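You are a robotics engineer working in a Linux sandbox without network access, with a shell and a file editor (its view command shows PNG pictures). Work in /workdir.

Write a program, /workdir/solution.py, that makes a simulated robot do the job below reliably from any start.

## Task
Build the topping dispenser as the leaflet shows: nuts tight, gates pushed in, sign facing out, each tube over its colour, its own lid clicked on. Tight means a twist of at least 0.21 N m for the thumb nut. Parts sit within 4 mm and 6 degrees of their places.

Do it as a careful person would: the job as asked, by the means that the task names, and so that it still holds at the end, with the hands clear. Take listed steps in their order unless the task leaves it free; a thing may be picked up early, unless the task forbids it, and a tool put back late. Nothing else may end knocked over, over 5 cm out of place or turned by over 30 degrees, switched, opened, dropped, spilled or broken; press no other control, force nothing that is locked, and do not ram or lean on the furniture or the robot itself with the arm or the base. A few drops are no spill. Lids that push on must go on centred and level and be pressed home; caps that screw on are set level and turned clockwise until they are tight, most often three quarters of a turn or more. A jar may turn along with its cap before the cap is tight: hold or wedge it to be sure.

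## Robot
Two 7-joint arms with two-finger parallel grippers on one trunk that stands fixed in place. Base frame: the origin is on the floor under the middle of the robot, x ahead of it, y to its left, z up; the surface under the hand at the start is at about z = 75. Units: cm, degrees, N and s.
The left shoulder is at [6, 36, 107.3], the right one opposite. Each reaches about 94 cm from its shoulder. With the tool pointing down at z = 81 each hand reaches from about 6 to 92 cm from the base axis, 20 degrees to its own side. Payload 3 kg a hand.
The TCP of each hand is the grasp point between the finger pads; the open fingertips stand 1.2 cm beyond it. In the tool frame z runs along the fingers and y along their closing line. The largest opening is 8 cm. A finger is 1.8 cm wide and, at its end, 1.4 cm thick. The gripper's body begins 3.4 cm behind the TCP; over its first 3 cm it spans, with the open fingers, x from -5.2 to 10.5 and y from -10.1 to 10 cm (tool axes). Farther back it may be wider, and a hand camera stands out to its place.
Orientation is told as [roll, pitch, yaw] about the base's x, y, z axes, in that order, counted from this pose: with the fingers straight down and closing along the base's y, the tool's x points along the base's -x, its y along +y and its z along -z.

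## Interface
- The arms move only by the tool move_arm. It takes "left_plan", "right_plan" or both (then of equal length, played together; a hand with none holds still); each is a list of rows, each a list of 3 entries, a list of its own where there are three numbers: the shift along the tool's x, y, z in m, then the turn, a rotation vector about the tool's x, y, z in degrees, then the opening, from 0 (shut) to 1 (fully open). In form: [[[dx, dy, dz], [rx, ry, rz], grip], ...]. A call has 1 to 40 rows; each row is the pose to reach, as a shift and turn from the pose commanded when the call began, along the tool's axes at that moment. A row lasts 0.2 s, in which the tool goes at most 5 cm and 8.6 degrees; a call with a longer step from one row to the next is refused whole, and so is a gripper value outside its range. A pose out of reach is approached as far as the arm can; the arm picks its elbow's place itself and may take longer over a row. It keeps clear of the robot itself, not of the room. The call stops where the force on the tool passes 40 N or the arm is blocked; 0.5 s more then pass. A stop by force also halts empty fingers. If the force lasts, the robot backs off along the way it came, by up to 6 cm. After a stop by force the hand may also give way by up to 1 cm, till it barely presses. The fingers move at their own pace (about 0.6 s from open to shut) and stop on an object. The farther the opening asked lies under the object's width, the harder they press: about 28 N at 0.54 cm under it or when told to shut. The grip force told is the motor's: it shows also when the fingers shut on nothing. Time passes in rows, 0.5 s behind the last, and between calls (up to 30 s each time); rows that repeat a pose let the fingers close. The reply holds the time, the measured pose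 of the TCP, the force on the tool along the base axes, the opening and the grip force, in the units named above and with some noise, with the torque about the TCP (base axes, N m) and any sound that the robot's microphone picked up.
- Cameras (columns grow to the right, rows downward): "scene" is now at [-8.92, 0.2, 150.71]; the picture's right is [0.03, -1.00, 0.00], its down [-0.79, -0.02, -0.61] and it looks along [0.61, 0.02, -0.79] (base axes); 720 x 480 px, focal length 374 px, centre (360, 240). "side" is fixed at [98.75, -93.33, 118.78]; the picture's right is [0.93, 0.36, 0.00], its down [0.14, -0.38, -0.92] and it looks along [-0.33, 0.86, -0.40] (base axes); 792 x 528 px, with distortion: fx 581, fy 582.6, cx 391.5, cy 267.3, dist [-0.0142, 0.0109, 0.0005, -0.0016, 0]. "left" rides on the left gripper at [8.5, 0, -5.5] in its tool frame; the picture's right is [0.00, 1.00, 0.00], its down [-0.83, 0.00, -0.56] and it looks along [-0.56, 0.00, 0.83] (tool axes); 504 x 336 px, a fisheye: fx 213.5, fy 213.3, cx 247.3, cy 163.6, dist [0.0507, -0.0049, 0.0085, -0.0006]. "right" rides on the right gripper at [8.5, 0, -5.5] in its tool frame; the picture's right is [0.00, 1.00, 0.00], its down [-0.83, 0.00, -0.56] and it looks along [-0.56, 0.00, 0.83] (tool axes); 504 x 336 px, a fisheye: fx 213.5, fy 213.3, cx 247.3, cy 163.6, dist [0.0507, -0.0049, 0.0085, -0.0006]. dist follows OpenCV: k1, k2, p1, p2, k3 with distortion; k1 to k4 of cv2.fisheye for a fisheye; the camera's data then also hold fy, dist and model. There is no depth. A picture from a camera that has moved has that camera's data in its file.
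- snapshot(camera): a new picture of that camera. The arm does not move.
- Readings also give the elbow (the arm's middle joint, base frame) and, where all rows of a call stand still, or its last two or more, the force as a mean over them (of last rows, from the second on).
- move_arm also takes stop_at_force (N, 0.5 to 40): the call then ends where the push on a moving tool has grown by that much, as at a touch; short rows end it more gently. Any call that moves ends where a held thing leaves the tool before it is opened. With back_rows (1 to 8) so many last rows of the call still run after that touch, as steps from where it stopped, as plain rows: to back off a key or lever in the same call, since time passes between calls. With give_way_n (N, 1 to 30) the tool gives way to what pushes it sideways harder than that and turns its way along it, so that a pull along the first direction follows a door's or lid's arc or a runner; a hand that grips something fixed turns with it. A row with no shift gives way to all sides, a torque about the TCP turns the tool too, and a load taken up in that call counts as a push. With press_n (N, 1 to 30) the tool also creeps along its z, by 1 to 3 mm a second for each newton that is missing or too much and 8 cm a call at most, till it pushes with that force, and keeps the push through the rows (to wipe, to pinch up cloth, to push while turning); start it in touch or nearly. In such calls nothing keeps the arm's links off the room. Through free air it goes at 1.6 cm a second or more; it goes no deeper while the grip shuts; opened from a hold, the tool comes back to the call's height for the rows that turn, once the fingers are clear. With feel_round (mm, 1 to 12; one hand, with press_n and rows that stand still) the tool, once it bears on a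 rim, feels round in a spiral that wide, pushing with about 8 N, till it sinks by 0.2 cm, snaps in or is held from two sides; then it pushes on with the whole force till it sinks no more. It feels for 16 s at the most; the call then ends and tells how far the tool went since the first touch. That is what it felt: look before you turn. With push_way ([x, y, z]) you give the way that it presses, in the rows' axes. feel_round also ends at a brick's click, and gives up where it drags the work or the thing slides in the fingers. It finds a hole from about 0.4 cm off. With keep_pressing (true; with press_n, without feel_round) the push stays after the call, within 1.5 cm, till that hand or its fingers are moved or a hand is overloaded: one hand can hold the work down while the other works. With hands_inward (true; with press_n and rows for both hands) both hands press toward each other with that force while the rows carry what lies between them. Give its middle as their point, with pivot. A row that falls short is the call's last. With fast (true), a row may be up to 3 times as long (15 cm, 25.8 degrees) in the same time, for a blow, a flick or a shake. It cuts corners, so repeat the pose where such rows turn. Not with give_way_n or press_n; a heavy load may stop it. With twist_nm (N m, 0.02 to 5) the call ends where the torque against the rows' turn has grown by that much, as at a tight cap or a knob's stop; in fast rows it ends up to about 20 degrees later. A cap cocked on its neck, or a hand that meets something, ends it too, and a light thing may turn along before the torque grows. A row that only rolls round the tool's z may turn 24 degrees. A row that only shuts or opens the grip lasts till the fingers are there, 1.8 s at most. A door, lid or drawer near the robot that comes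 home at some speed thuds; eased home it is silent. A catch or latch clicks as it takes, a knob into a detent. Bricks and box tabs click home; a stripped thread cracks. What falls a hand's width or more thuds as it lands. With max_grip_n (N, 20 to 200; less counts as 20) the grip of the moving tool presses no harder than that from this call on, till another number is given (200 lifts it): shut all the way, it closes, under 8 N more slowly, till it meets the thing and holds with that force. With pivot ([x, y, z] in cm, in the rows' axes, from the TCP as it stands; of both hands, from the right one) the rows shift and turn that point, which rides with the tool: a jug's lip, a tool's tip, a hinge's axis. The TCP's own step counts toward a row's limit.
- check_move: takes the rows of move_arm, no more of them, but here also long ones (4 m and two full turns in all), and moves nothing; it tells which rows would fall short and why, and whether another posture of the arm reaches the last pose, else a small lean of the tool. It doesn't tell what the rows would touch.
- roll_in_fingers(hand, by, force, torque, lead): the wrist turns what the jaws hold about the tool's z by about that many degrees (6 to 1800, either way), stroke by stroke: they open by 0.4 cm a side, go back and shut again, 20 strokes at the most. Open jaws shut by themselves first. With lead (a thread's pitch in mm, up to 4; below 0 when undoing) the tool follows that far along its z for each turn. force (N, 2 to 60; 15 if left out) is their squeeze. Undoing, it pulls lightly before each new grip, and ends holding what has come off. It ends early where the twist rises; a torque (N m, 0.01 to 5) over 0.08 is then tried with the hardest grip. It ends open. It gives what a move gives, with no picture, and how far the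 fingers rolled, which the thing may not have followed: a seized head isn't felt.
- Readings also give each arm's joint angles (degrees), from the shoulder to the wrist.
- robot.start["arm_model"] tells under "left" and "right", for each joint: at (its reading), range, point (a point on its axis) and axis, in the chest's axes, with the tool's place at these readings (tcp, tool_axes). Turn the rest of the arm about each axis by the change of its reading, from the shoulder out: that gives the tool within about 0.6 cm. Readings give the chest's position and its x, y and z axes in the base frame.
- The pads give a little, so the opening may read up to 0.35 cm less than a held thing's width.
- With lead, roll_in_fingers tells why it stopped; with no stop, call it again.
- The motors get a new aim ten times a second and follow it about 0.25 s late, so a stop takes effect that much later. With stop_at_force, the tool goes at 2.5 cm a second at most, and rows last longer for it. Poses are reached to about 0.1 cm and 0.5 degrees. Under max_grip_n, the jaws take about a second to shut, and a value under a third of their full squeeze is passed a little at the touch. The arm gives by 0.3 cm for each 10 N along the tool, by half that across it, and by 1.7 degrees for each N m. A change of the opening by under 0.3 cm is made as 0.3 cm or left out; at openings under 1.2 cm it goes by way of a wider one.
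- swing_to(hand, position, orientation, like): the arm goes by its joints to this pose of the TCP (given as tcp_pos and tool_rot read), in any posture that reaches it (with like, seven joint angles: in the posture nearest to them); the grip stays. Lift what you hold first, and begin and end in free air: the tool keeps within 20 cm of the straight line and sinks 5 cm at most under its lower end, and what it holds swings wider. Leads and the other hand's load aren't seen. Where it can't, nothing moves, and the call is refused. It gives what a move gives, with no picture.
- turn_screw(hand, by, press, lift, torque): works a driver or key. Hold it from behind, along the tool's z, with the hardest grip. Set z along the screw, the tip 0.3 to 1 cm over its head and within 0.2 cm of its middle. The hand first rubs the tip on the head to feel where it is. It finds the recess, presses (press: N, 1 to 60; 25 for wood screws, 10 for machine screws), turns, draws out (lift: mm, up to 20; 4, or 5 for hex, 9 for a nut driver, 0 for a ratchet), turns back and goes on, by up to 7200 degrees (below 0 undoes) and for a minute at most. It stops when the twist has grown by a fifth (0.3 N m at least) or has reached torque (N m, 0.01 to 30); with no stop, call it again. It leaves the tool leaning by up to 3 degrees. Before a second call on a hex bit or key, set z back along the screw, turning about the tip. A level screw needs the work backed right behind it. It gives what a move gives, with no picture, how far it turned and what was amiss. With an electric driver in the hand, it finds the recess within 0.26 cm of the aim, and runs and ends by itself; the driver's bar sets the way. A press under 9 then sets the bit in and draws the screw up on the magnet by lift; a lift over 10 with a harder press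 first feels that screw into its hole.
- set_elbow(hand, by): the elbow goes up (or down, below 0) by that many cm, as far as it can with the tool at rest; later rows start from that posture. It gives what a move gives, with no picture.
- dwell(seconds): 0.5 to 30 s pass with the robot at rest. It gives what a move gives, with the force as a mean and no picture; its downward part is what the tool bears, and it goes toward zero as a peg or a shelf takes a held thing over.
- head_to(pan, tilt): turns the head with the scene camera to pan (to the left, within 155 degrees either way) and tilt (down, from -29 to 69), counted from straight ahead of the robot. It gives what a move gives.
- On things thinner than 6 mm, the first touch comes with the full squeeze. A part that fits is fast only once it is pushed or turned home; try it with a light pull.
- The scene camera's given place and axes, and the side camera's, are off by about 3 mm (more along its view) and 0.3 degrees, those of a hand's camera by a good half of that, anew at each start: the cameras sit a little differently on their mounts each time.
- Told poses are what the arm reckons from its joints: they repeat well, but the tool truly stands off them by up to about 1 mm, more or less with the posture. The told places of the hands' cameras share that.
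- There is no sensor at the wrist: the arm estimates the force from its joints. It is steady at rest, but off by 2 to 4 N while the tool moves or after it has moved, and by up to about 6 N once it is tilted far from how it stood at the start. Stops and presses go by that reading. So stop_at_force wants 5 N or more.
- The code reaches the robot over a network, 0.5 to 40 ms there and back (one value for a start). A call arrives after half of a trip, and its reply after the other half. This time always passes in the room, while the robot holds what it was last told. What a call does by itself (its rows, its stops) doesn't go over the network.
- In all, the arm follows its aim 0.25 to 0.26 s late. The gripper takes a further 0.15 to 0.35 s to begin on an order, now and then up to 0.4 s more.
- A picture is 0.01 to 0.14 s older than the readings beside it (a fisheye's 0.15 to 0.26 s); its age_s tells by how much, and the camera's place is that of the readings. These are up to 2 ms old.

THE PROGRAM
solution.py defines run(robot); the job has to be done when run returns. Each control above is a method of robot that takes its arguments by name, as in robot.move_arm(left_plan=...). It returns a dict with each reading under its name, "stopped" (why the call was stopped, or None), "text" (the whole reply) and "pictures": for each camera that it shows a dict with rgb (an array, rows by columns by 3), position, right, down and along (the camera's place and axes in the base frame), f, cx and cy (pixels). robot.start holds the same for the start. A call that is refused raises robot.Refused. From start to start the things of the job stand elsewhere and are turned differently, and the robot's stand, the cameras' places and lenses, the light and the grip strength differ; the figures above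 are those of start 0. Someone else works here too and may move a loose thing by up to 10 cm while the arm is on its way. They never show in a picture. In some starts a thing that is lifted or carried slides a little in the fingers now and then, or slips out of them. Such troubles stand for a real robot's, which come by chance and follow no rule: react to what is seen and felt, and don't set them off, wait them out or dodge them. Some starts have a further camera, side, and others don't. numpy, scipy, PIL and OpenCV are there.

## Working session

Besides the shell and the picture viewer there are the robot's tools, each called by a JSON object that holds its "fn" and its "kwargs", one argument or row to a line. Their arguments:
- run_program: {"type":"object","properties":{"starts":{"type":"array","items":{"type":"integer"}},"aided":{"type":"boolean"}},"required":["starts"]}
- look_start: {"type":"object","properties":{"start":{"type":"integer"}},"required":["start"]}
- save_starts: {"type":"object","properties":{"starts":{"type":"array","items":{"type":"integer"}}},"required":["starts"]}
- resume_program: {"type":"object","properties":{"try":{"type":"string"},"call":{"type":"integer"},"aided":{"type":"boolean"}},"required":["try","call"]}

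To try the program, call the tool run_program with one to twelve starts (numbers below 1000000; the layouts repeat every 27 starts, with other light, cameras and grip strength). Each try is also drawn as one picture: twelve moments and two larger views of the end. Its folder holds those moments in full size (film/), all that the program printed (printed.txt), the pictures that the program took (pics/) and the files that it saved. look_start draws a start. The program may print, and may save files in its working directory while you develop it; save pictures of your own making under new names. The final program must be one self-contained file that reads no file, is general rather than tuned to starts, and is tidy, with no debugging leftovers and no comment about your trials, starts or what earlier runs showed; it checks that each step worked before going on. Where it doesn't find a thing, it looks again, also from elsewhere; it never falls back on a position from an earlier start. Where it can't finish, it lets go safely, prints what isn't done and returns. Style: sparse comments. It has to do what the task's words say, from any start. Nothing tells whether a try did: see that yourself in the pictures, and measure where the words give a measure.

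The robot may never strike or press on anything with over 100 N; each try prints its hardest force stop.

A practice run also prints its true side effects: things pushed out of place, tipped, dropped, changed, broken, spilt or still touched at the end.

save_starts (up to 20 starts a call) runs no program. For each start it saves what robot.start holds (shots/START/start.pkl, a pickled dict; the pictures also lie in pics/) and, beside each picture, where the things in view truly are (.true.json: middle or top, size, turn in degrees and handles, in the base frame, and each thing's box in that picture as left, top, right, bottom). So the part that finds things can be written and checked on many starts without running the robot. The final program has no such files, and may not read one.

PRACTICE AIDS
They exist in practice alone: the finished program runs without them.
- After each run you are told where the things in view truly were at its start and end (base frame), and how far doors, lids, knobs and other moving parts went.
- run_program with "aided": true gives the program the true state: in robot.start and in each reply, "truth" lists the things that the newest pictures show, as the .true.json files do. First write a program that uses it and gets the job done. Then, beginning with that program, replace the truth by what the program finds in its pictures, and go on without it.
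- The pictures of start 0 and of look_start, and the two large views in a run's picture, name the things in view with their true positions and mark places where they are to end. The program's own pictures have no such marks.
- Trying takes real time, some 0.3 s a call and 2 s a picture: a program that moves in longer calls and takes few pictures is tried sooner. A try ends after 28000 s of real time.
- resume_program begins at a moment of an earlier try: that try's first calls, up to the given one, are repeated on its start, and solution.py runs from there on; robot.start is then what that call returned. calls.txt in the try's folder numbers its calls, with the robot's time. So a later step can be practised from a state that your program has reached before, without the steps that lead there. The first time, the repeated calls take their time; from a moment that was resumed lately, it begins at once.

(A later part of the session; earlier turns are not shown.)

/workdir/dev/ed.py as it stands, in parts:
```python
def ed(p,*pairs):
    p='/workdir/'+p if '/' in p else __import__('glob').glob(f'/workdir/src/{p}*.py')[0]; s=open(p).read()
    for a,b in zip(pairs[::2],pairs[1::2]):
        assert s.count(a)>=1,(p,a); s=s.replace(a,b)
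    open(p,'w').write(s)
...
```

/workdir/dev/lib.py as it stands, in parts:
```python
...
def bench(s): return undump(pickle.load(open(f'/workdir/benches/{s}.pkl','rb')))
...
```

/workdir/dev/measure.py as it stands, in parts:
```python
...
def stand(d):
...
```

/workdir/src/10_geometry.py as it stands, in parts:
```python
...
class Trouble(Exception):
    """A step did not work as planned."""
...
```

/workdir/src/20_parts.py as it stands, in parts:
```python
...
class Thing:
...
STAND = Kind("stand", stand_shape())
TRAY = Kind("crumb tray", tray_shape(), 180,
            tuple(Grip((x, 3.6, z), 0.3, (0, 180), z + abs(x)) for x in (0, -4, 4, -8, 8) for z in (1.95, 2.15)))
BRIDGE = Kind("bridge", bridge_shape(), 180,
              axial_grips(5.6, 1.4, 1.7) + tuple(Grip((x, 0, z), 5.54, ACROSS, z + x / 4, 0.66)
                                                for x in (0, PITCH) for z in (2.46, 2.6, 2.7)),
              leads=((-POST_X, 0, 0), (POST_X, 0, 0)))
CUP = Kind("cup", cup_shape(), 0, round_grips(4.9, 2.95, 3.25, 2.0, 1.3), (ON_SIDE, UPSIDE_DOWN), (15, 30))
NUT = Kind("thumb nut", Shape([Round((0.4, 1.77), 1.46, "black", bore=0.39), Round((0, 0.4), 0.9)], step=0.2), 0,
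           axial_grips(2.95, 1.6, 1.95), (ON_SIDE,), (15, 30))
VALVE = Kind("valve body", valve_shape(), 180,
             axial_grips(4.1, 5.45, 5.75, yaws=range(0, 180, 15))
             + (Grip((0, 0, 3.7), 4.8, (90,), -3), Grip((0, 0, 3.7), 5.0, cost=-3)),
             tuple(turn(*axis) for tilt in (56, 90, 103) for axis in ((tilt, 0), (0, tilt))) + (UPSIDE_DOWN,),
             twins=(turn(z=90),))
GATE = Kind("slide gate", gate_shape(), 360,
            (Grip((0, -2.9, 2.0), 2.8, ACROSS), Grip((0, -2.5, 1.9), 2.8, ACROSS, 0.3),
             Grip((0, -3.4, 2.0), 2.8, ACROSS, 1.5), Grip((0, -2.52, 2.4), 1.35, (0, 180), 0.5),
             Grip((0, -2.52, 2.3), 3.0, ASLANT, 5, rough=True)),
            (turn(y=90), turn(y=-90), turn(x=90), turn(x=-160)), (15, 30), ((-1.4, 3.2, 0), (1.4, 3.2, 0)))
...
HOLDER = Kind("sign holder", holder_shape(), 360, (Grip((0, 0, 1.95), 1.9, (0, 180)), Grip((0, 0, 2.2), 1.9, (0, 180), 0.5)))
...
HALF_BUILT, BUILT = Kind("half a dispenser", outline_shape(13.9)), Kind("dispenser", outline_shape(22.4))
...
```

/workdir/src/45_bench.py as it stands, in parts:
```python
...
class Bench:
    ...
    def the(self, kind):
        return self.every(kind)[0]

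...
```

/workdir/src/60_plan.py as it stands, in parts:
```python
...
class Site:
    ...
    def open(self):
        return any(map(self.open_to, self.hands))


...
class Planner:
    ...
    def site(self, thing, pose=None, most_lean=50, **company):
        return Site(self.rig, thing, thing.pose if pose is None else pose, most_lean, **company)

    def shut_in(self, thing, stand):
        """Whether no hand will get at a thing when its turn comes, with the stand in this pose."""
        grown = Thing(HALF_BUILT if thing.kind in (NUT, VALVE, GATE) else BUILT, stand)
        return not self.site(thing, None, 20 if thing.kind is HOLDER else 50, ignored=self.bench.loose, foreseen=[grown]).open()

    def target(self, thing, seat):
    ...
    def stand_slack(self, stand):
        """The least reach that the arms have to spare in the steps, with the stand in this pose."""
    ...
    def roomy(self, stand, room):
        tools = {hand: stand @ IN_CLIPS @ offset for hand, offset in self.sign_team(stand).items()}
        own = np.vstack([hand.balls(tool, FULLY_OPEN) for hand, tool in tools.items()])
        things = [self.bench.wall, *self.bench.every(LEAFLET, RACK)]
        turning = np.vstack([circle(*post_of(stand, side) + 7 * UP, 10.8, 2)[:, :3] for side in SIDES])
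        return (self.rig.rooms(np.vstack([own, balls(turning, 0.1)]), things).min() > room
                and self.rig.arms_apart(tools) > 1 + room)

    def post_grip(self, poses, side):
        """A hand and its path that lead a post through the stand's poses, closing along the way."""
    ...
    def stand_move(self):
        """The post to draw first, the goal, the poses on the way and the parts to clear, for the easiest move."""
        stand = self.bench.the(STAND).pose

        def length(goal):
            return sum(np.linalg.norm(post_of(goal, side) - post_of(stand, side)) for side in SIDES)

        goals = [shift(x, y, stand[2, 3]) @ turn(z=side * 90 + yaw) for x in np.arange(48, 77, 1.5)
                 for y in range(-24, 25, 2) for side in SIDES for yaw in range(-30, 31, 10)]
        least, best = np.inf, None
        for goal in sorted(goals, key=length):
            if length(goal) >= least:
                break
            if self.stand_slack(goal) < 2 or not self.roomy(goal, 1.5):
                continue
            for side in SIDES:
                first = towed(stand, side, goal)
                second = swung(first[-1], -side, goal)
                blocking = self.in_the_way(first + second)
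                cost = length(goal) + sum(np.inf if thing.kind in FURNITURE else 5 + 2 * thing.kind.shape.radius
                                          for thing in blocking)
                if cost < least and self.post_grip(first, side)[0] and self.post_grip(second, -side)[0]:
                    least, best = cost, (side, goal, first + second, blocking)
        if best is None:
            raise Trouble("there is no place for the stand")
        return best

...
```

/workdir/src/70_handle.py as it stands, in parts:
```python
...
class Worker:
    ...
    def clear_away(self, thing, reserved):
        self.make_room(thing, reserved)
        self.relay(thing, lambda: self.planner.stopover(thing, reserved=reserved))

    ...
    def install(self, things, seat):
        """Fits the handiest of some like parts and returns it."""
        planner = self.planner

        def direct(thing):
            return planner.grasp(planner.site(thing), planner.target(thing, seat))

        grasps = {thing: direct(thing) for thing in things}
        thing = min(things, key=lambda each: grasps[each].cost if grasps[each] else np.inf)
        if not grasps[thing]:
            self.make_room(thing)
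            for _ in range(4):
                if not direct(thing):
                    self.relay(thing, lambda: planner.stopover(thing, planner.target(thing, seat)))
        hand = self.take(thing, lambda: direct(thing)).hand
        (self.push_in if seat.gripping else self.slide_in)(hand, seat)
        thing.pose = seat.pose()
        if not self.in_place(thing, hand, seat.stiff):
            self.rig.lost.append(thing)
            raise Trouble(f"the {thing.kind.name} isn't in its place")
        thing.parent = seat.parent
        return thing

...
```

```bash
cd /workdir && cat src/90_run.py; cat dev/dry.py dev/dryall.sh dev/harness.py dev/lib.py
```

```text
# ---------------------------------------------------------------- the leaflet's steps

ATTEMPTS = 3


class Builder(Worker):
    def __init__(self, robot):
        super().__init__(robot)
        self.fitted, self.holder_home = {}, None

    def survey(self):
        tour = self.tour()
        for hand, views in tour.items():
            align_with_fingertips(views)
            hand.mount = inverse(views[0].tool) @ views[0].pose
            hand.grey = np.median([view.grey for view in views], axis=0)
            for view in views:
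                view.grey = hand.grey
        views = sum(tour.values(), [])
        bench = Bench(views)
        bench.things += bench.search(LARGE + SMALL, views, bench.things)
        self.bench = self.rig.bench = bench
        self.planner = Planner(self.rig)
        holder = bench.the(HOLDER)
        bench.things.append(Thing(SIGN, holder.pose @ IN_HOLDER, parent=holder))
        for hand, own in tour.items():
            own += self.look_round(hand, bench.the(STAND).centre + (0, 10 * hand.side, 0))
        views = sum(tour.values(), [])
        for thing in bench.every(*LARGE, *SMALL):
            self.refit(thing, views)
        calibrate(list(tour.values()), bench.things)
        for hand, own in tour.items():
            log("mount", difference(np.eye(4), inverse(hand.mount) @ inverse(own[0].tool) @ own[0].pose), len(own))  #DEV
            hand.mount = inverse(own[0].tool) @ own[0].pose
        tubes = sorted(bench.every(TUBE), key=lambda tube: pinkness(tube, views, bench.things))
        for tube, flavour in zip(tubes, ("green", "brown", "pink")):
            tube.flavour = flavour

    def draw_post(self, side, course, goal):
        """Slides the stand over the table by one of its posts."""
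        rig, stand = self.rig, self.bench.the(STAND)
        for _ in range(3):
            poses = course(stand.pose, side, goal)
            if np.linalg.norm(post_of(poses[-1], side) - post_of(stand.pose, side)) < 0.5:
                return
            hand, path = self.planner.post_grip(poses, side)
            if not hand or self.planner.in_the_way(poses, 0.5):
                return
            rig.make_ready(hand)
            rig.travel(hand, raised(path[0], 9), FULLY_OPEN)
            if self.confirm(stand, hand):
                rig.set_jaws(hand, 4)
                if rig.move(hand, path[0], 0.5, stop_at_force=8) and apart(hand.pose, path[0])[0] > 0.5:
                    raise Trouble("the fingers met something beside the post")
                rig.set_jaws(hand, 0)
                log("  draw", course.__name__, hand.name, P(stand.pose), P(poses[-1]), hand.gap)  #DEV
                if abs(hand.gap - POST_WIDTH) < 0.5:
                    rig.play({hand: path + path[-1:]})
                    self.bench.relocate(stand, poses[-1])
                rig.set_jaws(hand, 4)
                rig.move(hand, raised(hand.pose, 6), 1)
                return self.measure_stand(hand)

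    def place_stand(self):
        """Brings the stand to where both hands will reach its front, clearing its way first."""
        stand, planner = self.bench.the(STAND), self.planner
        for _ in range(5):
            if planner.stand_slack(stand.pose) > 0.8 and planner.roomy(stand.pose, 0.5):
                return
            side, goal, poses, blocking = planner.stand_move()
            log(" stand", P(stand.pose), side, P(goal), [thing.kind.name for thing in blocking])  #DEV
            for thing in blocking:
                self.clear_away(thing, [Thing(STAND, pose) for pose in poses[::-3]])
            self.draw_post(side, towed, goal)
            self.draw_post(-side, swung, goal)
        raise Trouble("the stand doesn't come within reach")

    def read_sign(self, sign, holder):
        """Measures where the sign stands and which way it faces."""
        views = self.look_round(self.nearer_hand(sign.centre), sign.centre)
        if not self.refit(holder, views):
            self.find_again(holder)
        blockers = self.bench.blockers(sign)
        labels = [colourfulness(holder.pose @ turn(z=yaw) @ IN_HOLDER, views, blockers) for yaw in (0, 180)]
        log("  labels", labels)  #DEV
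        if labels[1] > labels[0]:
            self.bench.relocate(holder, holder.pose @ turn(z=180))

    def clamp_sign(self, sign, stand):
        """Takes the sign between both hands, as one hand round it would not fit under the bridge."""
        rig, wide = self.rig, self.planner.sign_team(stand.pose, 1)
        for hand in rig.hands:
            rig.park(hand)
        for hand in rig.hands:
            rig.travel(hand, raised(sign.pose @ wide[hand], 4), FULLY_OPEN)
        if not self.refit(sign, [rig.look(hand) for hand in rig.hands], FIXED):
            raise Trouble("the sign isn't where it was")
        if rig.carry(wide, between(raised(sign.pose, 4), sign.pose, 0.4, 5), stop_at_force=8):
            raise Trouble("the fingers met something beside the sign")
        slack = self.squeeze(wide, sign)
        for wider in (0.5, 0.2, 0, -0.1, -0.2):
            team = self.planner.sign_team(stand.pose, wider)
            rig.carry(team, [sign.pose] * 3)
            log("  squeeze", wider, self.squeeze(team, sign) - slack, [hand.gap for hand in team])  #DEV
            if wider <= 0 and self.squeeze(team, sign) - slack > 6:
                return team
        rig.carry(wide, [sign.pose] * 2)
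        raise Trouble("the sign isn't between the fingers")

    def squeeze(self, team, sign):
        return np.mean([np.sign(offset[0, 3]) * hand.reading("contact_force") @ sign.pose[:3, 0]
                        for hand, offset in team.items()])

    def lower_sign(self, team, sign, seat):
        """Carries the sign to a slot and tries round its mouth till it goes in."""
        rig = self.rig
        path = rig.route(team, raised(sign.pose, 2), seat.pose(3), sign)
        if path is None:
            return False
        rig.carry(team, between(sign.pose, raised(sign.pose, 2), 0.4, 5) + path)
        sign.parent = None
        for x, y in sorted(itertools.product((0, 0.12, -0.12), repeat=2), key=np.count_nonzero):
            held = sign.pose = seat.pose(1.8)
            rig.carry(team, [held] * 4)
            views = [rig.look(hand) for hand in team]
            for thing in (seat.parent, sign):
                self.refit(thing, views, IN_PLACE, SEEN)
            aim = seat.pose() @ shift(x, y) @ inverse(sign.pose) @ held
            rig.carry(team, [raised(aim, 1.6)] * 3)
            rig.carry(team, between(raised(aim, 1.6), raised(aim, 0.15), 0.12, 5), stop_at_force=7)
            short = max(hand.pose[2, 3] - (aim @ offset)[2, 3] for hand, offset in team.items())
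            sign.pose = raised(aim, short)
            log("  sign", x, y, short, self.squeeze(team, sign), [hand.reading("contact_force") for hand in team])  #DEV
            if short < 0.6 and self.sticking_out(sign, seat, [rig.look(hand) for hand in team]) < 0.9:
                sign.parent = seat.parent
                return True
        return False

    def fit_sign(self):
        rig, planner = self.rig, self.planner
        sign, holder, stand = map(self.bench.the, (SIGN, HOLDER, STAND))
        self.measure_stand(*rig.hands)
        self.read_sign(sign, holder)
        if not planner.sign_in_reach(sign, sign.pose, 0.4):
            self.holder_home = holder.pose if self.holder_home is None else self.holder_home
            self.relay(holder, lambda: planner.holder_move(holder, sign))
            self.read_sign(sign, holder)
        team = self.clamp_sign(sign, stand)
        for seat in (Seat(stand, IN_CLIPS, 1.2), Seat(holder, IN_HOLDER, 1.0)):
            if self.lower_sign(team, sign, seat):
                break
        wide = planner.sign_team(stand.pose, 1)
        for _ in range(2):
            rig.carry(wide, [sign.pose] * 2)
        rig.carry(wide, between(sign.pose, sign.pose @ shift(0, -0.5, 5), 0.7, 5))
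        sign.pose = seat.pose()
        if sign.parent is not stand or not any(self.in_place(sign, hand) for hand in team):
            raise Trouble("the sign isn't in its clips")

    def return_holder(self):
        holder, planner = self.bench.the(HOLDER), self.planner
        if self.holder_home is not None:
            self.relay(holder, lambda: planner.grasp(planner.site(holder), planner.site(holder, self.holder_home)))

    def fit(self, kind, place, parent, offset, depth, **options):
        parent = self.bench.the(STAND) if parent is STAND else self.fitted[parent]
        loose = [thing for thing in self.bench.every(kind)
                 if not thing.parent and thing.flavour in (None, FLAVOURS[place + 1])]
        self.rig.heard = ""
        self.fitted[kind, place] = self.install(loose, Seat(parent, shift(*offset), depth, **options))

    def steps(self):
        def step(kind, *arguments, **options):
            return kind.name, partial(self.fit, kind, *arguments, **options)

        yield "finding the parts", self.survey
        yield "stand", self.place_stand
        yield step(TRAY, 0, STAND, (0, ROW_Y, BASE_TOP), 0.4)
        for k in COLUMNS:
            yield step(CUP, k, (TRAY, 0), (k * PITCH, 0, TRAY_FLOOR), 0.5)
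        yield step(BRIDGE, 0, STAND, (0, ROW_Y, POST_TOP), 2.3)
        for k in SIDES:
            yield step(NUT, k, (BRIDGE, 0), (k * POST_X, 0, 1.2), 1.1, stiff=1.1)
            yield "tightening it", lambda k=k: self.tighten(self.fitted[NUT, k])
        for k in COLUMNS:
            yield step(VALVE, k, (BRIDGE, 0), (k * PITCH, 0, -1), 2.2)
        for k in COLUMNS:
            yield step(GATE, k, (VALVE, k), (0, -0.65, 2.72), 5.03, axis=(0, 1, 0), gripping=True)
        for k in COLUMNS:
            yield step(TUBE, k, (VALVE, k), (0, 0, 4.04), 1.46)
        for k, lid in zip(COLUMNS, LIDS):
            yield step(lid, 0, (TUBE, k), (0, 0, 8.4), 0.8, stiff=0.15)
            yield "clicking it on", lambda lid=lid: self.click(self.fitted[lid, 0])
        yield "sign", self.fit_sign
        yield "putting the sign's holder back", self.return_holder

    def persist(self, step):
        for hand in self.rig.hands:
            hand.failures.clear()
        for attempt in range(ATTEMPTS):
            try:
                if attempt and self.bench:
                    self.recover()
                return step()
            except Trouble as trouble:
                log("TROUBLE", trouble)  #DEV
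                if attempt == ATTEMPTS - 1:
                    raise

    def withdraw(self):
        for hand in self.rig.hands:
            with contextlib.suppress(Trouble):
                if hand.load:
                    self.put_down(hand, self.planner.parking(hand))
                self.rig.park(hand)

    def build(self):
        steps = list(self.steps())
        for number, (name, step) in enumerate(steps):
            if skip(self, name): continue  #DEV
            try:
                self.persist(step)
            except Trouble as trouble:
                print(f"Stopped, because {trouble}. Not done: {', '.join(name for name, _ in steps[number:])}.")
                break
        if self.bench:
            self.withdraw()


def run(robot):
    Builder(robot).build()
"""dry.py STATE|layout...: runs the planning and motion logic on a kinematic stand-in, with perfect sight."""
exec(open('/workdir/dev/lib.py').read())
VERB='-v' in sys.argv; _S['quiet']=not VERB
class Dry(FakeRobot):
    def answer(s,**k): return dict(stopped=None,text='',**k)
    def put(s,h,pose,q):
        s.rig.reply.update({h.name+'_tcp_pos':pose[:3,3].copy(),h.name+'_tool_rot':Rotation.from_matrix((pose@FINGERS_DOWN)[:3,:3]).as_euler('xyz',True),h.name+'_joint angles':q})
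    def move_arm(s,**a):
        s.calls+=1
        for h in s.rig.hands:
            rows=a.get(h.name+'_plan')
            if not rows: continue
            p0=last=h.pose; q=h.reading('joint angles')
            for d,r,g in rows:
                pose=p0@shift(*np.array(d)*100)@turn(*r); dd,da=apart(last,pose); last=pose; s.rows+=1
                assert dd<5 and da<8.6,('long row',dd,da)
                for _ in range(2):
                    tool,pts,ax=h.chain(q); J=np.vstack([np.radians(np.cross(ax,tool[:3,3]-pts)).T,ax.T]); q=q+J.T@np.linalg.solve(J@J.T+1e-4*np.eye(6),difference(tool,pose))
                s.put(h,pose,q); T=[s.rig.bench.wall]+s.rig.bench.others(h.load,*[t for t in s.rig.bench.every(SIGN) if s.rig.other(h).load is t])
                if dd>.01 or da>.1:
                    own=h.balls(pose,h.gap,(pts[3],pts[4],ax[4]*np.sign(ax[4]@(pts[4]-pts[3])))); rm=s.rig.rooms(own,T)
                    if rm.min()<-.05 and not (g==0 and T[rm.argmin()].kind in (STAND,*LIDS) and not h.load) and T[rm.argmin()].kind is not SIGN: log('HIT',T[rm.argmin()].kind.name,rm.min(),own[(T[rm.argmin()].distance(own[:,:3])-own[:,3]).argmin(),3],h.gap,[(f.name,f.lineno) for f in traceback.extract_stack()[4:-3]]); s.hits[(_S['step'],T[rm.argmin()].kind.name)]=round(min(rm.min(),s.hits.get((_S['step'],T[rm.argmin()].kind.name),0)),1)
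            s.rig.reply[h.name+'_finger_gap']=g*8 if g else s.width
        return s.answer()
    def set_elbow(s,hand,by):
        h=s.rig.hands[hand=='right']; s.put(h,h.pose,np.array(h.posture(h.pose)[0])); return s.answer()
    def swing_to(s,hand,**a): return s.set_elbow(hand,0)
    def roll_in_fingers(s,hand,**a): s.rig.reply[hand+'_finger_gap']=3.75; return {'stopped':'torque asked for','text':'','fingers rolled':2200}
    def dwell(s,**a): return s.answer()
Rig.call=_call; Rig.look=lambda s,h:None
Worker.refit=lambda *a,**k:True; Worker.check_hold=lambda *a,**k:None; examine=lambda kind,pose,*a,**k:Thing(kind,pose)
exec(open('/workdir/dev/dry_stubs.py').read())
def dry(name):
    R=_S['R']=Dry(); R.calls=R.rows=0; R.hits={}; t0=time.time(); _S['step']=-1
    if '/' in name: B=builder(name); first=int(name[-2:])
    else:
        B=Builder(FakeRobot()); b=B.bench=B.rig.bench=bench(name); B.planner=Planner(B.rig); first=1
        if not b.every(SIGN): b.things.append(Thing(SIGN,b.the(HOLDER).pose@IN_HOLDER))
        sg=[t for t in truth(name) if 'sign' in t['name']][0]
        if abs(wrapped(yaw_of(b.the(HOLDER).pose)-sg['yaw']))>90: b.the(HOLDER).pose=b.the(HOLDER).pose@turn(z=180)
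        b.the(SIGN).pose=b.the(HOLDER).pose@IN_HOLDER; b.the(SIGN).parent=b.the(HOLDER)
        for t in b.things:
            if t.kind in SMALL+LARGE and tilt_of(t.pose)<5: t.pose[2,3]=75+(.65 if t.pose[2,3]>75.35 else 0)
    R.rig=B.rig; B.rig.robot=R
    if '/' not in name:
        for h in B.rig.hands: R.put(h,h.rest,np.array(h.posture(h.rest)[0]))
    out='ok'; notes=R.notes=[]
    for k,(nm,step) in enumerate(B.steps()):
        if k<first or k>LAST: continue
        _S['step']=k; log('STEP',k,nm); tag=name.split('/')[-1].split('_')[0]
        if tag!='state' and not os.environ.get('NOSAVE'): pickle.dump(_state(B),open('/workdir/runs/dry/%s_%02d.pkl'%(tag,k),'wb'))
        try: B.persist(step)
        except Trouble as e:
            out='FAIL %d %s: %s [%s]'%(k,nm,e,' '.join(f.name for f in traceback.extract_tb(e.__traceback__)[2:]))
            if VERB: traceback.print_exc()
            break
    print(name,out,'calls',R.calls,'rows',R.rows,'%.0fs'%(time.time()-t0),' '.join(notes),' '.join('!%d:%s%.1f'%(a,b,v) for (a,b),v in R.hits.items()),flush=True); return B
LAST=int(os.environ.get('LAST',99))
if __name__=='__main__':
    for n in sys.argv[1:]:
        if n[0]!='-': B=dry(n)
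#!/bin/bash
cd /workdir; L=${@:-$(seq 0 26)}; echo $L | tr ' ' '\n' | xargs -P 2 -n 1 timeout 1500 python dev/dry.py 2>&1 | sed 's/relay://g; s/ _t / /; s/ _r / /' | grep "^[0-9]\|Error\|src/" | sort -nu | cut -c1-260


# ---- practice harness
import time, pickle, traceback
cv2.setNumThreads(1)
np.set_printoptions(suppress=True, linewidth=200, precision=2)
KINDS = {k.name: k for k in list(globals().values()) + LIDS if isinstance(k, Kind)}
_S = dict(file=None, t0=time.time(), calls=0, pics=0, quiet=False)
def log(*a):
    if _S['quiet']: return
    text = ' '.join('%.2f' % x if isinstance(x, (float, np.floating)) else str(x) for x in a)
    if _S['file'] is None: print(text)
    else: print('[%d %ds]' % (_S['calls'], time.time() - _S['t0']), text, file=_S['file'], flush=True)
def P(pose): return '(%.2f %.2f %.2f|%.1f t%.1f)' % (*pose[:3, 3], yaw_of(pose), tilt_of(pose))
def dump(bench):
    if _S['file']:
        pickle.dump([(t.kind.name, t.pose, t.score, t.flavour) for t in [bench.table, bench.wall] + bench.things], open('bench_%04d.pkl' % _S['calls'], 'wb'))
def undump(rows):
    b = Bench.__new__(Bench); b.table, b.wall, *b.things = [Thing(KINDS[r[0]], np.array(r[1]), *r[2:4]) for r in rows]; rim = b.table.surface()[:, :2]; b.area = rim.min(0) - 2, rim.max(0) + 2; return b
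def overlay(v, things, s=2, box=None, gamma=.8):
    im = cv2.resize(np.clip(255 * (v.rgb[..., ::-1] / 255) ** gamma, 0, 255).astype('u1'), None, fx=s, fy=s, interpolation=cv2.INTER_CUBIC)
    v = copy.copy(v); v.carried = []
    for t in things:
        m = Matches(v, t.kind.shape, t.pose, 4, [(u.kind.shape, u.pose) for u in things if u is not t])
        tr = m.trust() / m.weight
        for p, w in zip(m.pixels, tr): cv2.circle(im, tuple(np.round((p + .5) * s - .5).astype(int).tolist()), 1 if s > 1 else 0, (0, 255, 0) if w > .4 else (0, 0, 255), -1)
    return im if box is None else im[box[1] * s:box[3] * s, box[0] * s:box[2] * s]
_call, _look = Rig.call, Rig.look
def _flush(rig):
    last = _S.pop('view', None)
    if last and _S['file']:
        n, v, hand, gap = last
        with open('views.pkl', 'ab') as f:
            pickle.dump(dict(call=n, pic=_S['pics'], hand=hand.name, tool=v.tool, mount=inverse(v.tool) @ v.pose, gap=gap, grey=v.grey,
                things=[(t.kind.name, t.pose, t.score, t.flavour) for t in [rig.bench.table, rig.bench.wall] + rig.bench.things] if rig.bench else None), f)
def _logged(self, control, **a):
    _flush(self)
    r = _call(self, control, **a); _S['calls'] += 1
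    extra = [l for l in r['text'].split('\n') if l and not l.startswith(('left_', 'right_', 'chest', 'head', 'clock'))]
    opts = {k: v for k, v in a.items() if not k.endswith('_plan')}
    if control != 'snapshot' and (r['stopped'] or opts):
        h = a.get('hand') or ('left' if 'left_plan' in a else 'right')
        log('   ', control, {k: np.round(v, 2).tolist() if isinstance(v, (list, float)) else v for k, v in opts.items()}, h, self.reply[h + '_tcp_pos'], 'F', self.reply[h + '_contact_force'], 'T', self.reply[h + '_ft_torque'], 'gap', self.reply[h + '_finger_gap'], ' | '.join(extra)[:400])
    elif any('sound' in l.lower() or 'heard' in l.lower() for l in extra): log('   ', control, ' | '.join(extra)[:300])
    return r
def _looked(self, hand):
    v = _look(self, hand); _S['rig'] = self; _S['pics'] += 1; _S['view'] = (_S['calls'], v, hand, hand.gap); return v
Rig.call, Rig.look = _logged, _looked
_run = run
def run(robot):
    _S['file'] = open('log.txt', 'w'); _S['t0'] = time.time(); _S['calls'] = _S['pics'] = 0
    st = globals().get('RESUME')
    if st:
        _S['calls'] = st['calls']; fake = dict(right=[1, 0, 0], down=[0, 1, 0], along=[0, 0, 1], position=[0, 0, 0])
        robot.start.update(pictures=dict(left=fake, right=fake), arm_model=dict(left=st['hands'][0][3], right=st['hands'][1][3]))
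    try: (globals().get('practice') or _run)(robot)
    except Exception: log(traceback.format_exc()); print(traceback.format_exc()[-250:])
    if 'rig' in _S: _flush(_S['rig'])
    log('end; cpu', time.process_time())

def _state(b):
    T = [b.bench.table, b.bench.wall] + b.bench.things
    return dict(step=_S['step'], calls=_S['calls'], reply={k: v for k, v in b.rig.reply.items() if k.startswith(('left_', 'right_', 'chest'))}, things=[(t.kind.name, t.pose, t.score, t.flavour, T.index(t.parent) if t.parent else None) for t in T], area=b.bench.area,
        fitted={(k.name, p): T.index(t) for (k, p), t in b.fitted.items()}, hands=[(h.mount, h.grey, h.opening, h.model) for h in b.rig.hands],
        rest={k: v for k, v in vars(b).items() if isinstance(v, np.ndarray)})
def restore(b, st):
    b.bench = b.rig.bench = undump(st['things']); b.bench.area = st['area']; b.planner = Planner(b.rig)
    T = [b.bench.table, b.bench.wall] + b.bench.things
    for t, r in zip(T, st['things']): t.parent = T[r[4]] if r[4] else None
    b.fitted = {(KINDS[k], p): T[i] for (k, p), i in st['fitted'].items()}
    for h, r in zip(b.rig.hands, st['hands']): h.mount, h.grey, h.opening, h.model = r
    vars(b).update(st['rest'])
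def skip(b, name):
    _S['step'] = _S.get('step', -1) + 1
    st = globals().get('RESUME')
    if st and _S['step'] < st['step'] or _S['step'] > globals().get('LAST', 99) + 1 or _S['step'] in globals().get('SKIP', ()): return True
    if st and _S['step'] == st['step']: restore(b, st)
    log('STEP', _S['step'], name)
    if b.bench: pickle.dump(_state(b), open('state_%02d.pkl' % _S['step'], 'wb'))
    return _S['step'] > globals().get('LAST', 99)
import os; os.environ.update(OPENBLAS_NUM_THREADS="1")
import sys,glob,json,time; sys.path.insert(0,'/workdir/dev')
from cam import load
from mont import mont
for _f in sorted(glob.glob('/workdir/src/[0-9]*.py')): exec(compile(open(_f).read(),_f,'exec'))
exec(open('/workdir/dev/harness.py').read())
NAMES={'dispenser stand':STAND,'crumb tray':TRAY,'dispenser bridge':BRIDGE,'topping sign':SIGN,'topping cup':CUP,'valve body':VALVE,'slide gate':GATE,'chocolate chip tube':TUBE,'sprinkle tube':TUBE,'pistachio tube':TUBE}
def truth(s):
    th=[]
    for f in sorted(glob.glob(f'/workdir/shots/{s}/pics/*.true.json')):
        for t in json.load(open(f))['things']:
            if not any(u['name']==t['name'] and u.get('centre')==t.get('centre') for u in th): th.append(t)
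    return th
MOUNT=shift(8.5,0,-5.5)@turn(y=-34.2)@turn(z=90)
def fview(f,gap=8.):
    p=load(f); told=np.eye(4); told[:3]=np.column_stack([p[k] for k in("right","down","along","position")])
    m=shift(*([-.11,-.03,.03] if 'left' in f else [.04,.02,.06]))@MOUNT
    v=View(p,told@inverse(m),m,gap); v.name=f; return v
def sviews(s):
    vs=[fview(f) for f in sorted(glob.glob(f'/workdir/runs/008_start{s}/pics/*t.png')+glob.glob(f'/workdir/runs/01[01]_start{s}/pics/*t.png')) if '000_' not in f]
    for h in('left','right'):
        own=[v for v in vs if h in v.name]; align_with_fingertips(own); g=np.median([v.grey for v in own],0)
        for v in own: v.grey=g
    return vs
SS=(0,1,2,4,5,9,12,14,18,21,23,26)
def bench(s): return undump(pickle.load(open(f'/workdir/benches/{s}.pkl','rb')))
COL={'stand':(0,0,0),'crumb tray':(150,150,150),'bridge':(60,150,200),'cup':(200,200,200),'thumb nut':(40,40,40),'valve body':(200,120,80),'slide gate':(0,120,255),'tube':(160,60,160),'brown lid':(30,60,100),'pink lid':(180,130,255),'green lid':(40,170,40),'rack':(110,190,220),'leaflet':(215,235,215),'easel':(190,215,190),'table':(240,240,240),'wall':(100,100,100)}
def plot(b,title='',k=3.6,ghosts=()):
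    c=b.table.pose[:2,3]; W,H=int(128*k),int(86*k); im=np.full((H,W,3),255,'u1')
    px=lambda p:np.round(np.stack([W/2-(p[...,1]-c[1])*k,H/2-(p[...,0]-c[0])*k],-1)).astype('i4')
    for t in [b.table,b.wall]+b.every(EASEL_FOOT)+[t for t in b.things if t.kind is not EASEL_FOOT]:
        for h in t.kind.shape.hulls: cv2.fillConvexPoly(im,cv2.convexHull(px(apply(t.pose,h))),COL.get(t.kind.name,(0,0,220)))
        if t.kind is STAND: cv2.line(im,*map(tuple,px(apply(t.pose,[(-9,-5,0),(9,-5,0)])).tolist()),(255,255,255),1)
    for t in ghosts: cv2.polylines(im,[cv2.convexHull(px(apply(t.pose,t.kind.shape.hulls[0])))],True,(0,0,255))
    for y in(-36,36): cv2.circle(im,tuple(px(np.array([6,y])).tolist()),int(80*k),(255,180,180))
    cv2.putText(im,str(title),(20,18),0,.6,(0,0,255),2); return im
class FakeRobot:
    Refused=KeyError
    def __init__(s): s.start=pickle.load(open('/workdir/shots/0/start.pkl','rb'))
def offline(b):
    rig=Rig(FakeRobot()); rig.bench=b
    for h in rig.hands: rig.reply[h.name+'_tcp_pos']=h.rest[:3,3].tolist(); rig.reply[h.name+'_tool_rot']=[0,0,0]
    return rig,Planner(rig)
def records(run):
    d=glob.glob(f'/workdir/runs/{run}')[0]; out={}
    with open(d+'/views.pkl','rb') as f:
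        while True:
            try: r=pickle.load(f)
            except EOFError: break
            r['dir']=d; out[r['call']]=r
    return out
def rview(r):
    fs=sorted(glob.glob(r['dir']+'/pics/*t.png'),key=lambda f:int(f.split('/')[-1].split('_')[0]))[r['pic']-1:r['pic']+2]
    f=min(fs,key=lambda f:np.linalg.norm(json.load(open(f[:-3]+'json'))['position']-(r['tool']@r['mount'])[:3,3])); v=View(load(f),r['tool'],r['mount'],r['gap'],r['grey']); v.name=f
    return v,(undump(r['things']) if r['things'] else None)
def grid(v,pose,axis,at,a0,a1,b0,b1,s,gamma=1.,tick=1.):
    i,j={'z':(0,1),'y':(0,2),'x':(1,2)}[axis]; a,b=np.meshgrid(np.arange(a0,a1,1/s),np.arange(b1,b0,-1/s)); Q=np.full(a.shape+(3,),float(at)); Q[...,i]=a; Q[...,j]=b
    im=cv2.remap(v.rgb[...,::-1].copy(),v.project(apply(pose,Q)).astype('f4'),None,cv2.INTER_CUBIC); im=(255*np.clip(im/255,0,1)**gamma).astype('u1')
    A,B=[np.arange(np.ceil(l/tick)*tick,h,tick) for l,h in((a0,a1),(b0,b1))]
    for a in A:
        for b in B: cv2.circle(im,(int(round((a-a0)*s)),int(round((b1-b)*s))),1,(0,0,255),-1)
        cv2.putText(im,'%g'%a,(int((a-a0)*s)-4,10),0,0.35,(0,0,255))
    for b in B: cv2.putText(im,'%g'%b,(0,int((b1-b)*s)+3),0,0.35,(0,0,255))
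    return im
def builder(f):
    b=Builder(FakeRobot()); st=pickle.load(open('/workdir/runs/'+f+'.pkl','rb')); restore(b,st)
    for h in b.rig.hands: b.rig.reply.update({h.name+'_tcp_pos':h.rest[:3,3].tolist(),h.name+'_tool_rot':[0,0,0],h.name+'_joint angles':h.posture(h.rest)[0]})
    b.rig.reply.update(st.get('reply',{})); return b
def why(S,n=6):
    """best near-misses of a site"""
    rig=S.rig; out=[]
    for p,g,h in itertools.product(PITCHES,S.part.kind.grips,rig.hands):
        for y in g.yaws:
            for sy in S.part.kind.symmetries:
                t=S.part.pose@sy@pointing_down(g.centre,y,p)
                if lean_of(t)>S.most_lean+3 or h.slack(t)<-3: continue
                own=h.balls(t,g.width+g.play); r=rig.rooms(own,S.things); o=rig.other(h); ap=rig.rooms(np.vstack([coarse(own)+(0,0,z,0) for z in range(0,26,3)]),rig.bench.tall)
                m={'slack':h.slack(t)-.4,'slack12':h.slack(raised(t,12))-.4,'table':over_table(own)-.1,'self':rig.rooms(own,[S.part])[0]-.1,S.things[r.argmin()].kind.name:r.min()-.35,'arms':rig.arms_apart({h:raised(t,12),o:o.rest})-3,'app_'+rig.bench.tall[ap.argmin()].kind.name:ap.min()-.2}
                out.append((-sum(min(v,0) for v in m.values()),'%s %s y%d p%d lean%.0f yaw%.0f '%(h.name,g.centre,y,p,lean_of(t),yaw_of(t))+' '.join('%s%.1f'%kv for kv in m.items() if kv[1]<0)))
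    print(S.part.kind.name,P(S.part.pose),sum(o[0]==0 for o in out),'open'); [print('  ',o[1]) for o in sorted(out)[:n]]
```

```bash
cd /workdir && cat dev/ed.py dev/dry_stubs.py dev/sl.sh build.py && cat > /tmp/e.py <<'EOF'
exec(open('/workdir/dev/ed.py').read())
ed('60', '''        grown = Thing(HALF_BUILT if thing.kind in (NUT, VALVE, GATE) else BUILT, stand)
        return not self.site(thing, None, 20 if thing.kind is HOLDER else 50, ignored=self.bench.loose, foreseen=[grown]).open()
''', '''        if thing.kind in (TRAY, BRIDGE, CUP) or np.linalg.norm(thing.centre - stand[:3, 3]) > 36:
            return False
        grown = [Thing(kind, stand) for kind in (STAND, HALF_BUILT if thing.kind in (NUT, VALVE, GATE) else BUILT)]
        return not self.site(thing, None, 20 if thing.kind is HOLDER else 50, foreseen=grown,
                             ignored=[*self.bench.loose, self.bench.the(STAND)]).open()
''', '''for x in np.arange(48, 77, 1.5)''', '''for x in np.arange(45, 77, 1.5)''',
'''                if cost < least and self.post_grip(first, side)[0] and self.post_grip(second, -side)[0]:
''', '''                if (cost < least and self.post_grip(first, side)[0] and self.post_grip(second, -side)[0]
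                        and not self.shut_in(self.bench.the(HOLDER), goal)):
''')
ed('90', '''        for _ in range(5):
            if planner.stand_slack(stand.pose) > 0.8 and planner.roomy(stand.pose, 0.5):
                return
            side, goal, poses, blocking = planner.stand_move()
''', '''        for _ in range(5):
            if (planner.stand_slack(stand.pose) > 0.8 and planner.roomy(stand.pose, 0.5)
                    and not planner.shut_in(self.bench.the(HOLDER), stand.pose)):
                break
            side, goal, poses, blocking = planner.stand_move()
            planner.dispenser.pose = goal
''', '''        raise Trouble("the stand doesn't come within reach")
''', '''        else:
            raise Trouble("the stand doesn't come within reach")
        planner.dispenser.pose = stand.pose
        for thing in self.bench.loose:
            if planner.shut_in(thing, stand.pose):
                self.clear_away(thing, [])
''', 'ATTEMPTS = 3', 'ATTEMPTS = 6')
ed('70', '''        thing = min(things, key=lambda each: grasps[each].cost if grasps[each] else np.inf)
''', '''        thing = min(things, key=lambda each: grasps[each].cost if grasps[each] else 2000 - planner.site(each).open())
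''')
EOF
python /tmp/e.py; timeout 560 dev/dryall.sh 9 13
```

```text
def ed(p,*pairs):
    p='/workdir/'+p if '/' in p else __import__('glob').glob(f'/workdir/src/{p}*.py')[0]; s=open(p).read()
    for a,b in zip(pairs[::2],pairs[1::2]):
        assert s.count(a)>=1,(p,a); s=s.replace(a,b)
    open(p,'w').write(s)
def cut(p,a,b,new=''):
    p=__import__('glob').glob(f'/workdir/src/{p}*.py')[0]; s=open(p).read(); i=s.index(a); j=s.index(b,i+1) if b else len(s)
    open(p,'w').write(s[:i]+new+s[j:])
_take=Worker.take
def _t(s,thing,plan):
    def p():
        g=plan()
        if g: s.rig.robot.width=g.grip.width
        return g
    return _take(s,thing,p)
Worker.take=_t
_relay=Worker.relay
def _r(s,thing,plan): s.rig.robot.notes.append('relay:%d:%s'%(_S['step'],thing.kind.name.split()[-1])); return _relay(s,thing,plan)
Worker.relay=_r
Worker.look_round=lambda *a:[]
Builder.read_sign=lambda *a:None
Builder.squeeze=lambda s,team,sign:100*(15-abs(list(team.values())[0][0,3]))
_dp=Builder.draw_post
def _d(s,side,course,goal):
    s.rig.robot.width=1.8; a=s.bench.the(STAND).pose; _dp(s,side,course,goal); b=s.bench.the(STAND).pose
    s.rig.robot.notes.append('%s%.0f/%.0f'%(course.__name__[0],np.linalg.norm(post_of(a,side)-post_of(b,side)),apart(a,b)[1]))
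Builder.draw_post=_d
_log=log
def log(*a):
    if a[0]=='TROUBLE' or a[0]=='  no way': _S['R'].notes.append('<%d:%s>'%(_S['step'],str(a[1])[-22:]))
    _log(*a)
Worker.sticking_out=lambda *a:0
Rig.look=lambda s,h:type('V',(),dict(sees=lambda *a:np.zeros(1)))()
#!/bin/bash
# short log: drops routine lines
W=${W:-330} /workdir/dev/lg.sh /workdir/runs/$1 "$2" | grep '^\[' | awk '/ take /{t=1} /gripped/{t=0; if(!ENVIRON["G"])next} /refit/{if(t&&$NF>0.4)next} /max_grip_n|set_elbow|swing_to/{if(!/TOUCH|stopped|ound|eard/)next} /saf/{if(!/TOUCH|stopped|ound|eard/)next} {print}' | sed -E "s/\{'hand[^}]*\} //; s/, width=[0-9.]+//"
"""python build.py [final] [extra.py]: concatenates src/*.py; lines ending in #DEV are kept only in practice builds."""
import sys,glob,re
final='final' in sys.argv
text=''.join(open(f).read() for f in sorted(glob.glob('/workdir/src/[0-9]*.py')))
if final: text=''.join(l for l in text.splitlines(True) if not l.rstrip().endswith('#DEV'))
else:
    text='import os\nos.environ.update(OPENBLAS_NUM_THREADS="1", OMP_NUM_THREADS="1")\n'+text
    text+=open('/workdir/dev/harness.py').read()
    for f in sys.argv[1:]: text+='RESUME = pickle.loads(%r)\n'%open(f,'rb').read() if f.endswith('.pkl') else 'LAST = %s\n'%f if f.isdigit() else open(f).read()
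compile(text,'solution.py','exec'); open('/workdir/solution.py','w').write(text); print(len(text.splitlines()),'lines')
9 ok calls 548 rows 3914 112s 1:tray 1:nut 1:cup t7/14 s55/163 13:body 16:gate 26:holder 27:holder !8:bridge-1.6 !10:bridge-1.6 !12:bridge-0.4 !13:bridge-0.4 !16:valve body-0.6 !26:brown lid-0.3
13 ok calls 548 rows 3712 102s 1:bridge 1:lid 1:lid 1:nut t3/2 s36/80 1:nut 26:holder 27:holder !8:bridge-1.6 !10:bridge-1.6 !11:bridge-0.4 !12:bridge-0.4 !15:valve body-0.6 !16:valve body-0.1 !26:green lid-0.2 !26:brown lid-0.2
```

```bash
cd /workdir && NOSAVE=1 python dev/dry.py dry/13_26 -v 2>&1 | cut -c1-260 | head -60
```

```text
STEP 26 sign
 take sign holder (59.99 -23.28 75.00|87.5 t0.0) right Grip(centre=(0, 0, 1.95), width=1.9, yaws=(0, 180), cost=0.0, play=1.6, pitches=(-180, 180), rough=False) lean 10 1.81
   elbow [0.02 0.01 0.  ] [-19.3  -23.67   0.   135.36  -0.    68.31 -19.3 ]
  gripped 1.90 0.1 [0. 0. 0.] [ 0.  0.  0. -0.  0.  0.]
   elbow [ 0.01 -0.   -0.02] [  46.11   50.24    0.     76.88   15.39   71.51 -147.2 ]
   elbow [ 0.02 -0.01 -0.01] [ -10.77   19.03    0.    131.58   -8.25   51.8  -190.38]
  squeeze 0.50 50.00 [8.0, 8.0]
  squeeze 0.20 80.00 [8.0, 8.0]
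  squeeze 0 100.00 [8.0, 8.0]
  sign 0 0 0.15 85.00 [array([0., 0., 0.]), array([0., 0., 0.])]
HIT green lid -0.24 6.00 8.00 [('carry', 241)]
HIT brown lid -0.20 6.00 8.00 [('carry', 241)]
  seated [0. 0. 0. 0. 0. 0.] 1.00
STEP 27 putting the sign's holder back
 take sign holder (48.01 -30.74 75.00|90.0 t0.0) right Grip(centre=(0, 0, 1.95), width=1.9, yaws=(0, 180), cost=0.0, play=1.6, pitches=(-180, 180), rough=False) lean 10 1.81
   elbow [0.02 0.01 0.  ] [-19.3  -23.67   0.   135.36  -0.    68.31 -19.3 ]
  gripped 1.90 0.1 [0. 0. 0.] [ 0.  0.  0. -0.  0.  0.]
dry/13_26 ok calls 46 rows 503 6s relay:26:holder relay:27:holder !26:green lid-0.2 !26:brown lid-0.2
```

```bash
cd /workdir && python build.py && (nohup sh -c 'while true; do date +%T; free -m | sed -n 2p; ps -eo rss,cmd --sort=-rss | head -3 | cut -c1-80; sleep 60; done' > /tmp/mem.log 2>&1 &) ; df -h /workdir | tail -1
```

```text
2417 lines
/dev/vda        252G  1.8G   80G   3% /
```

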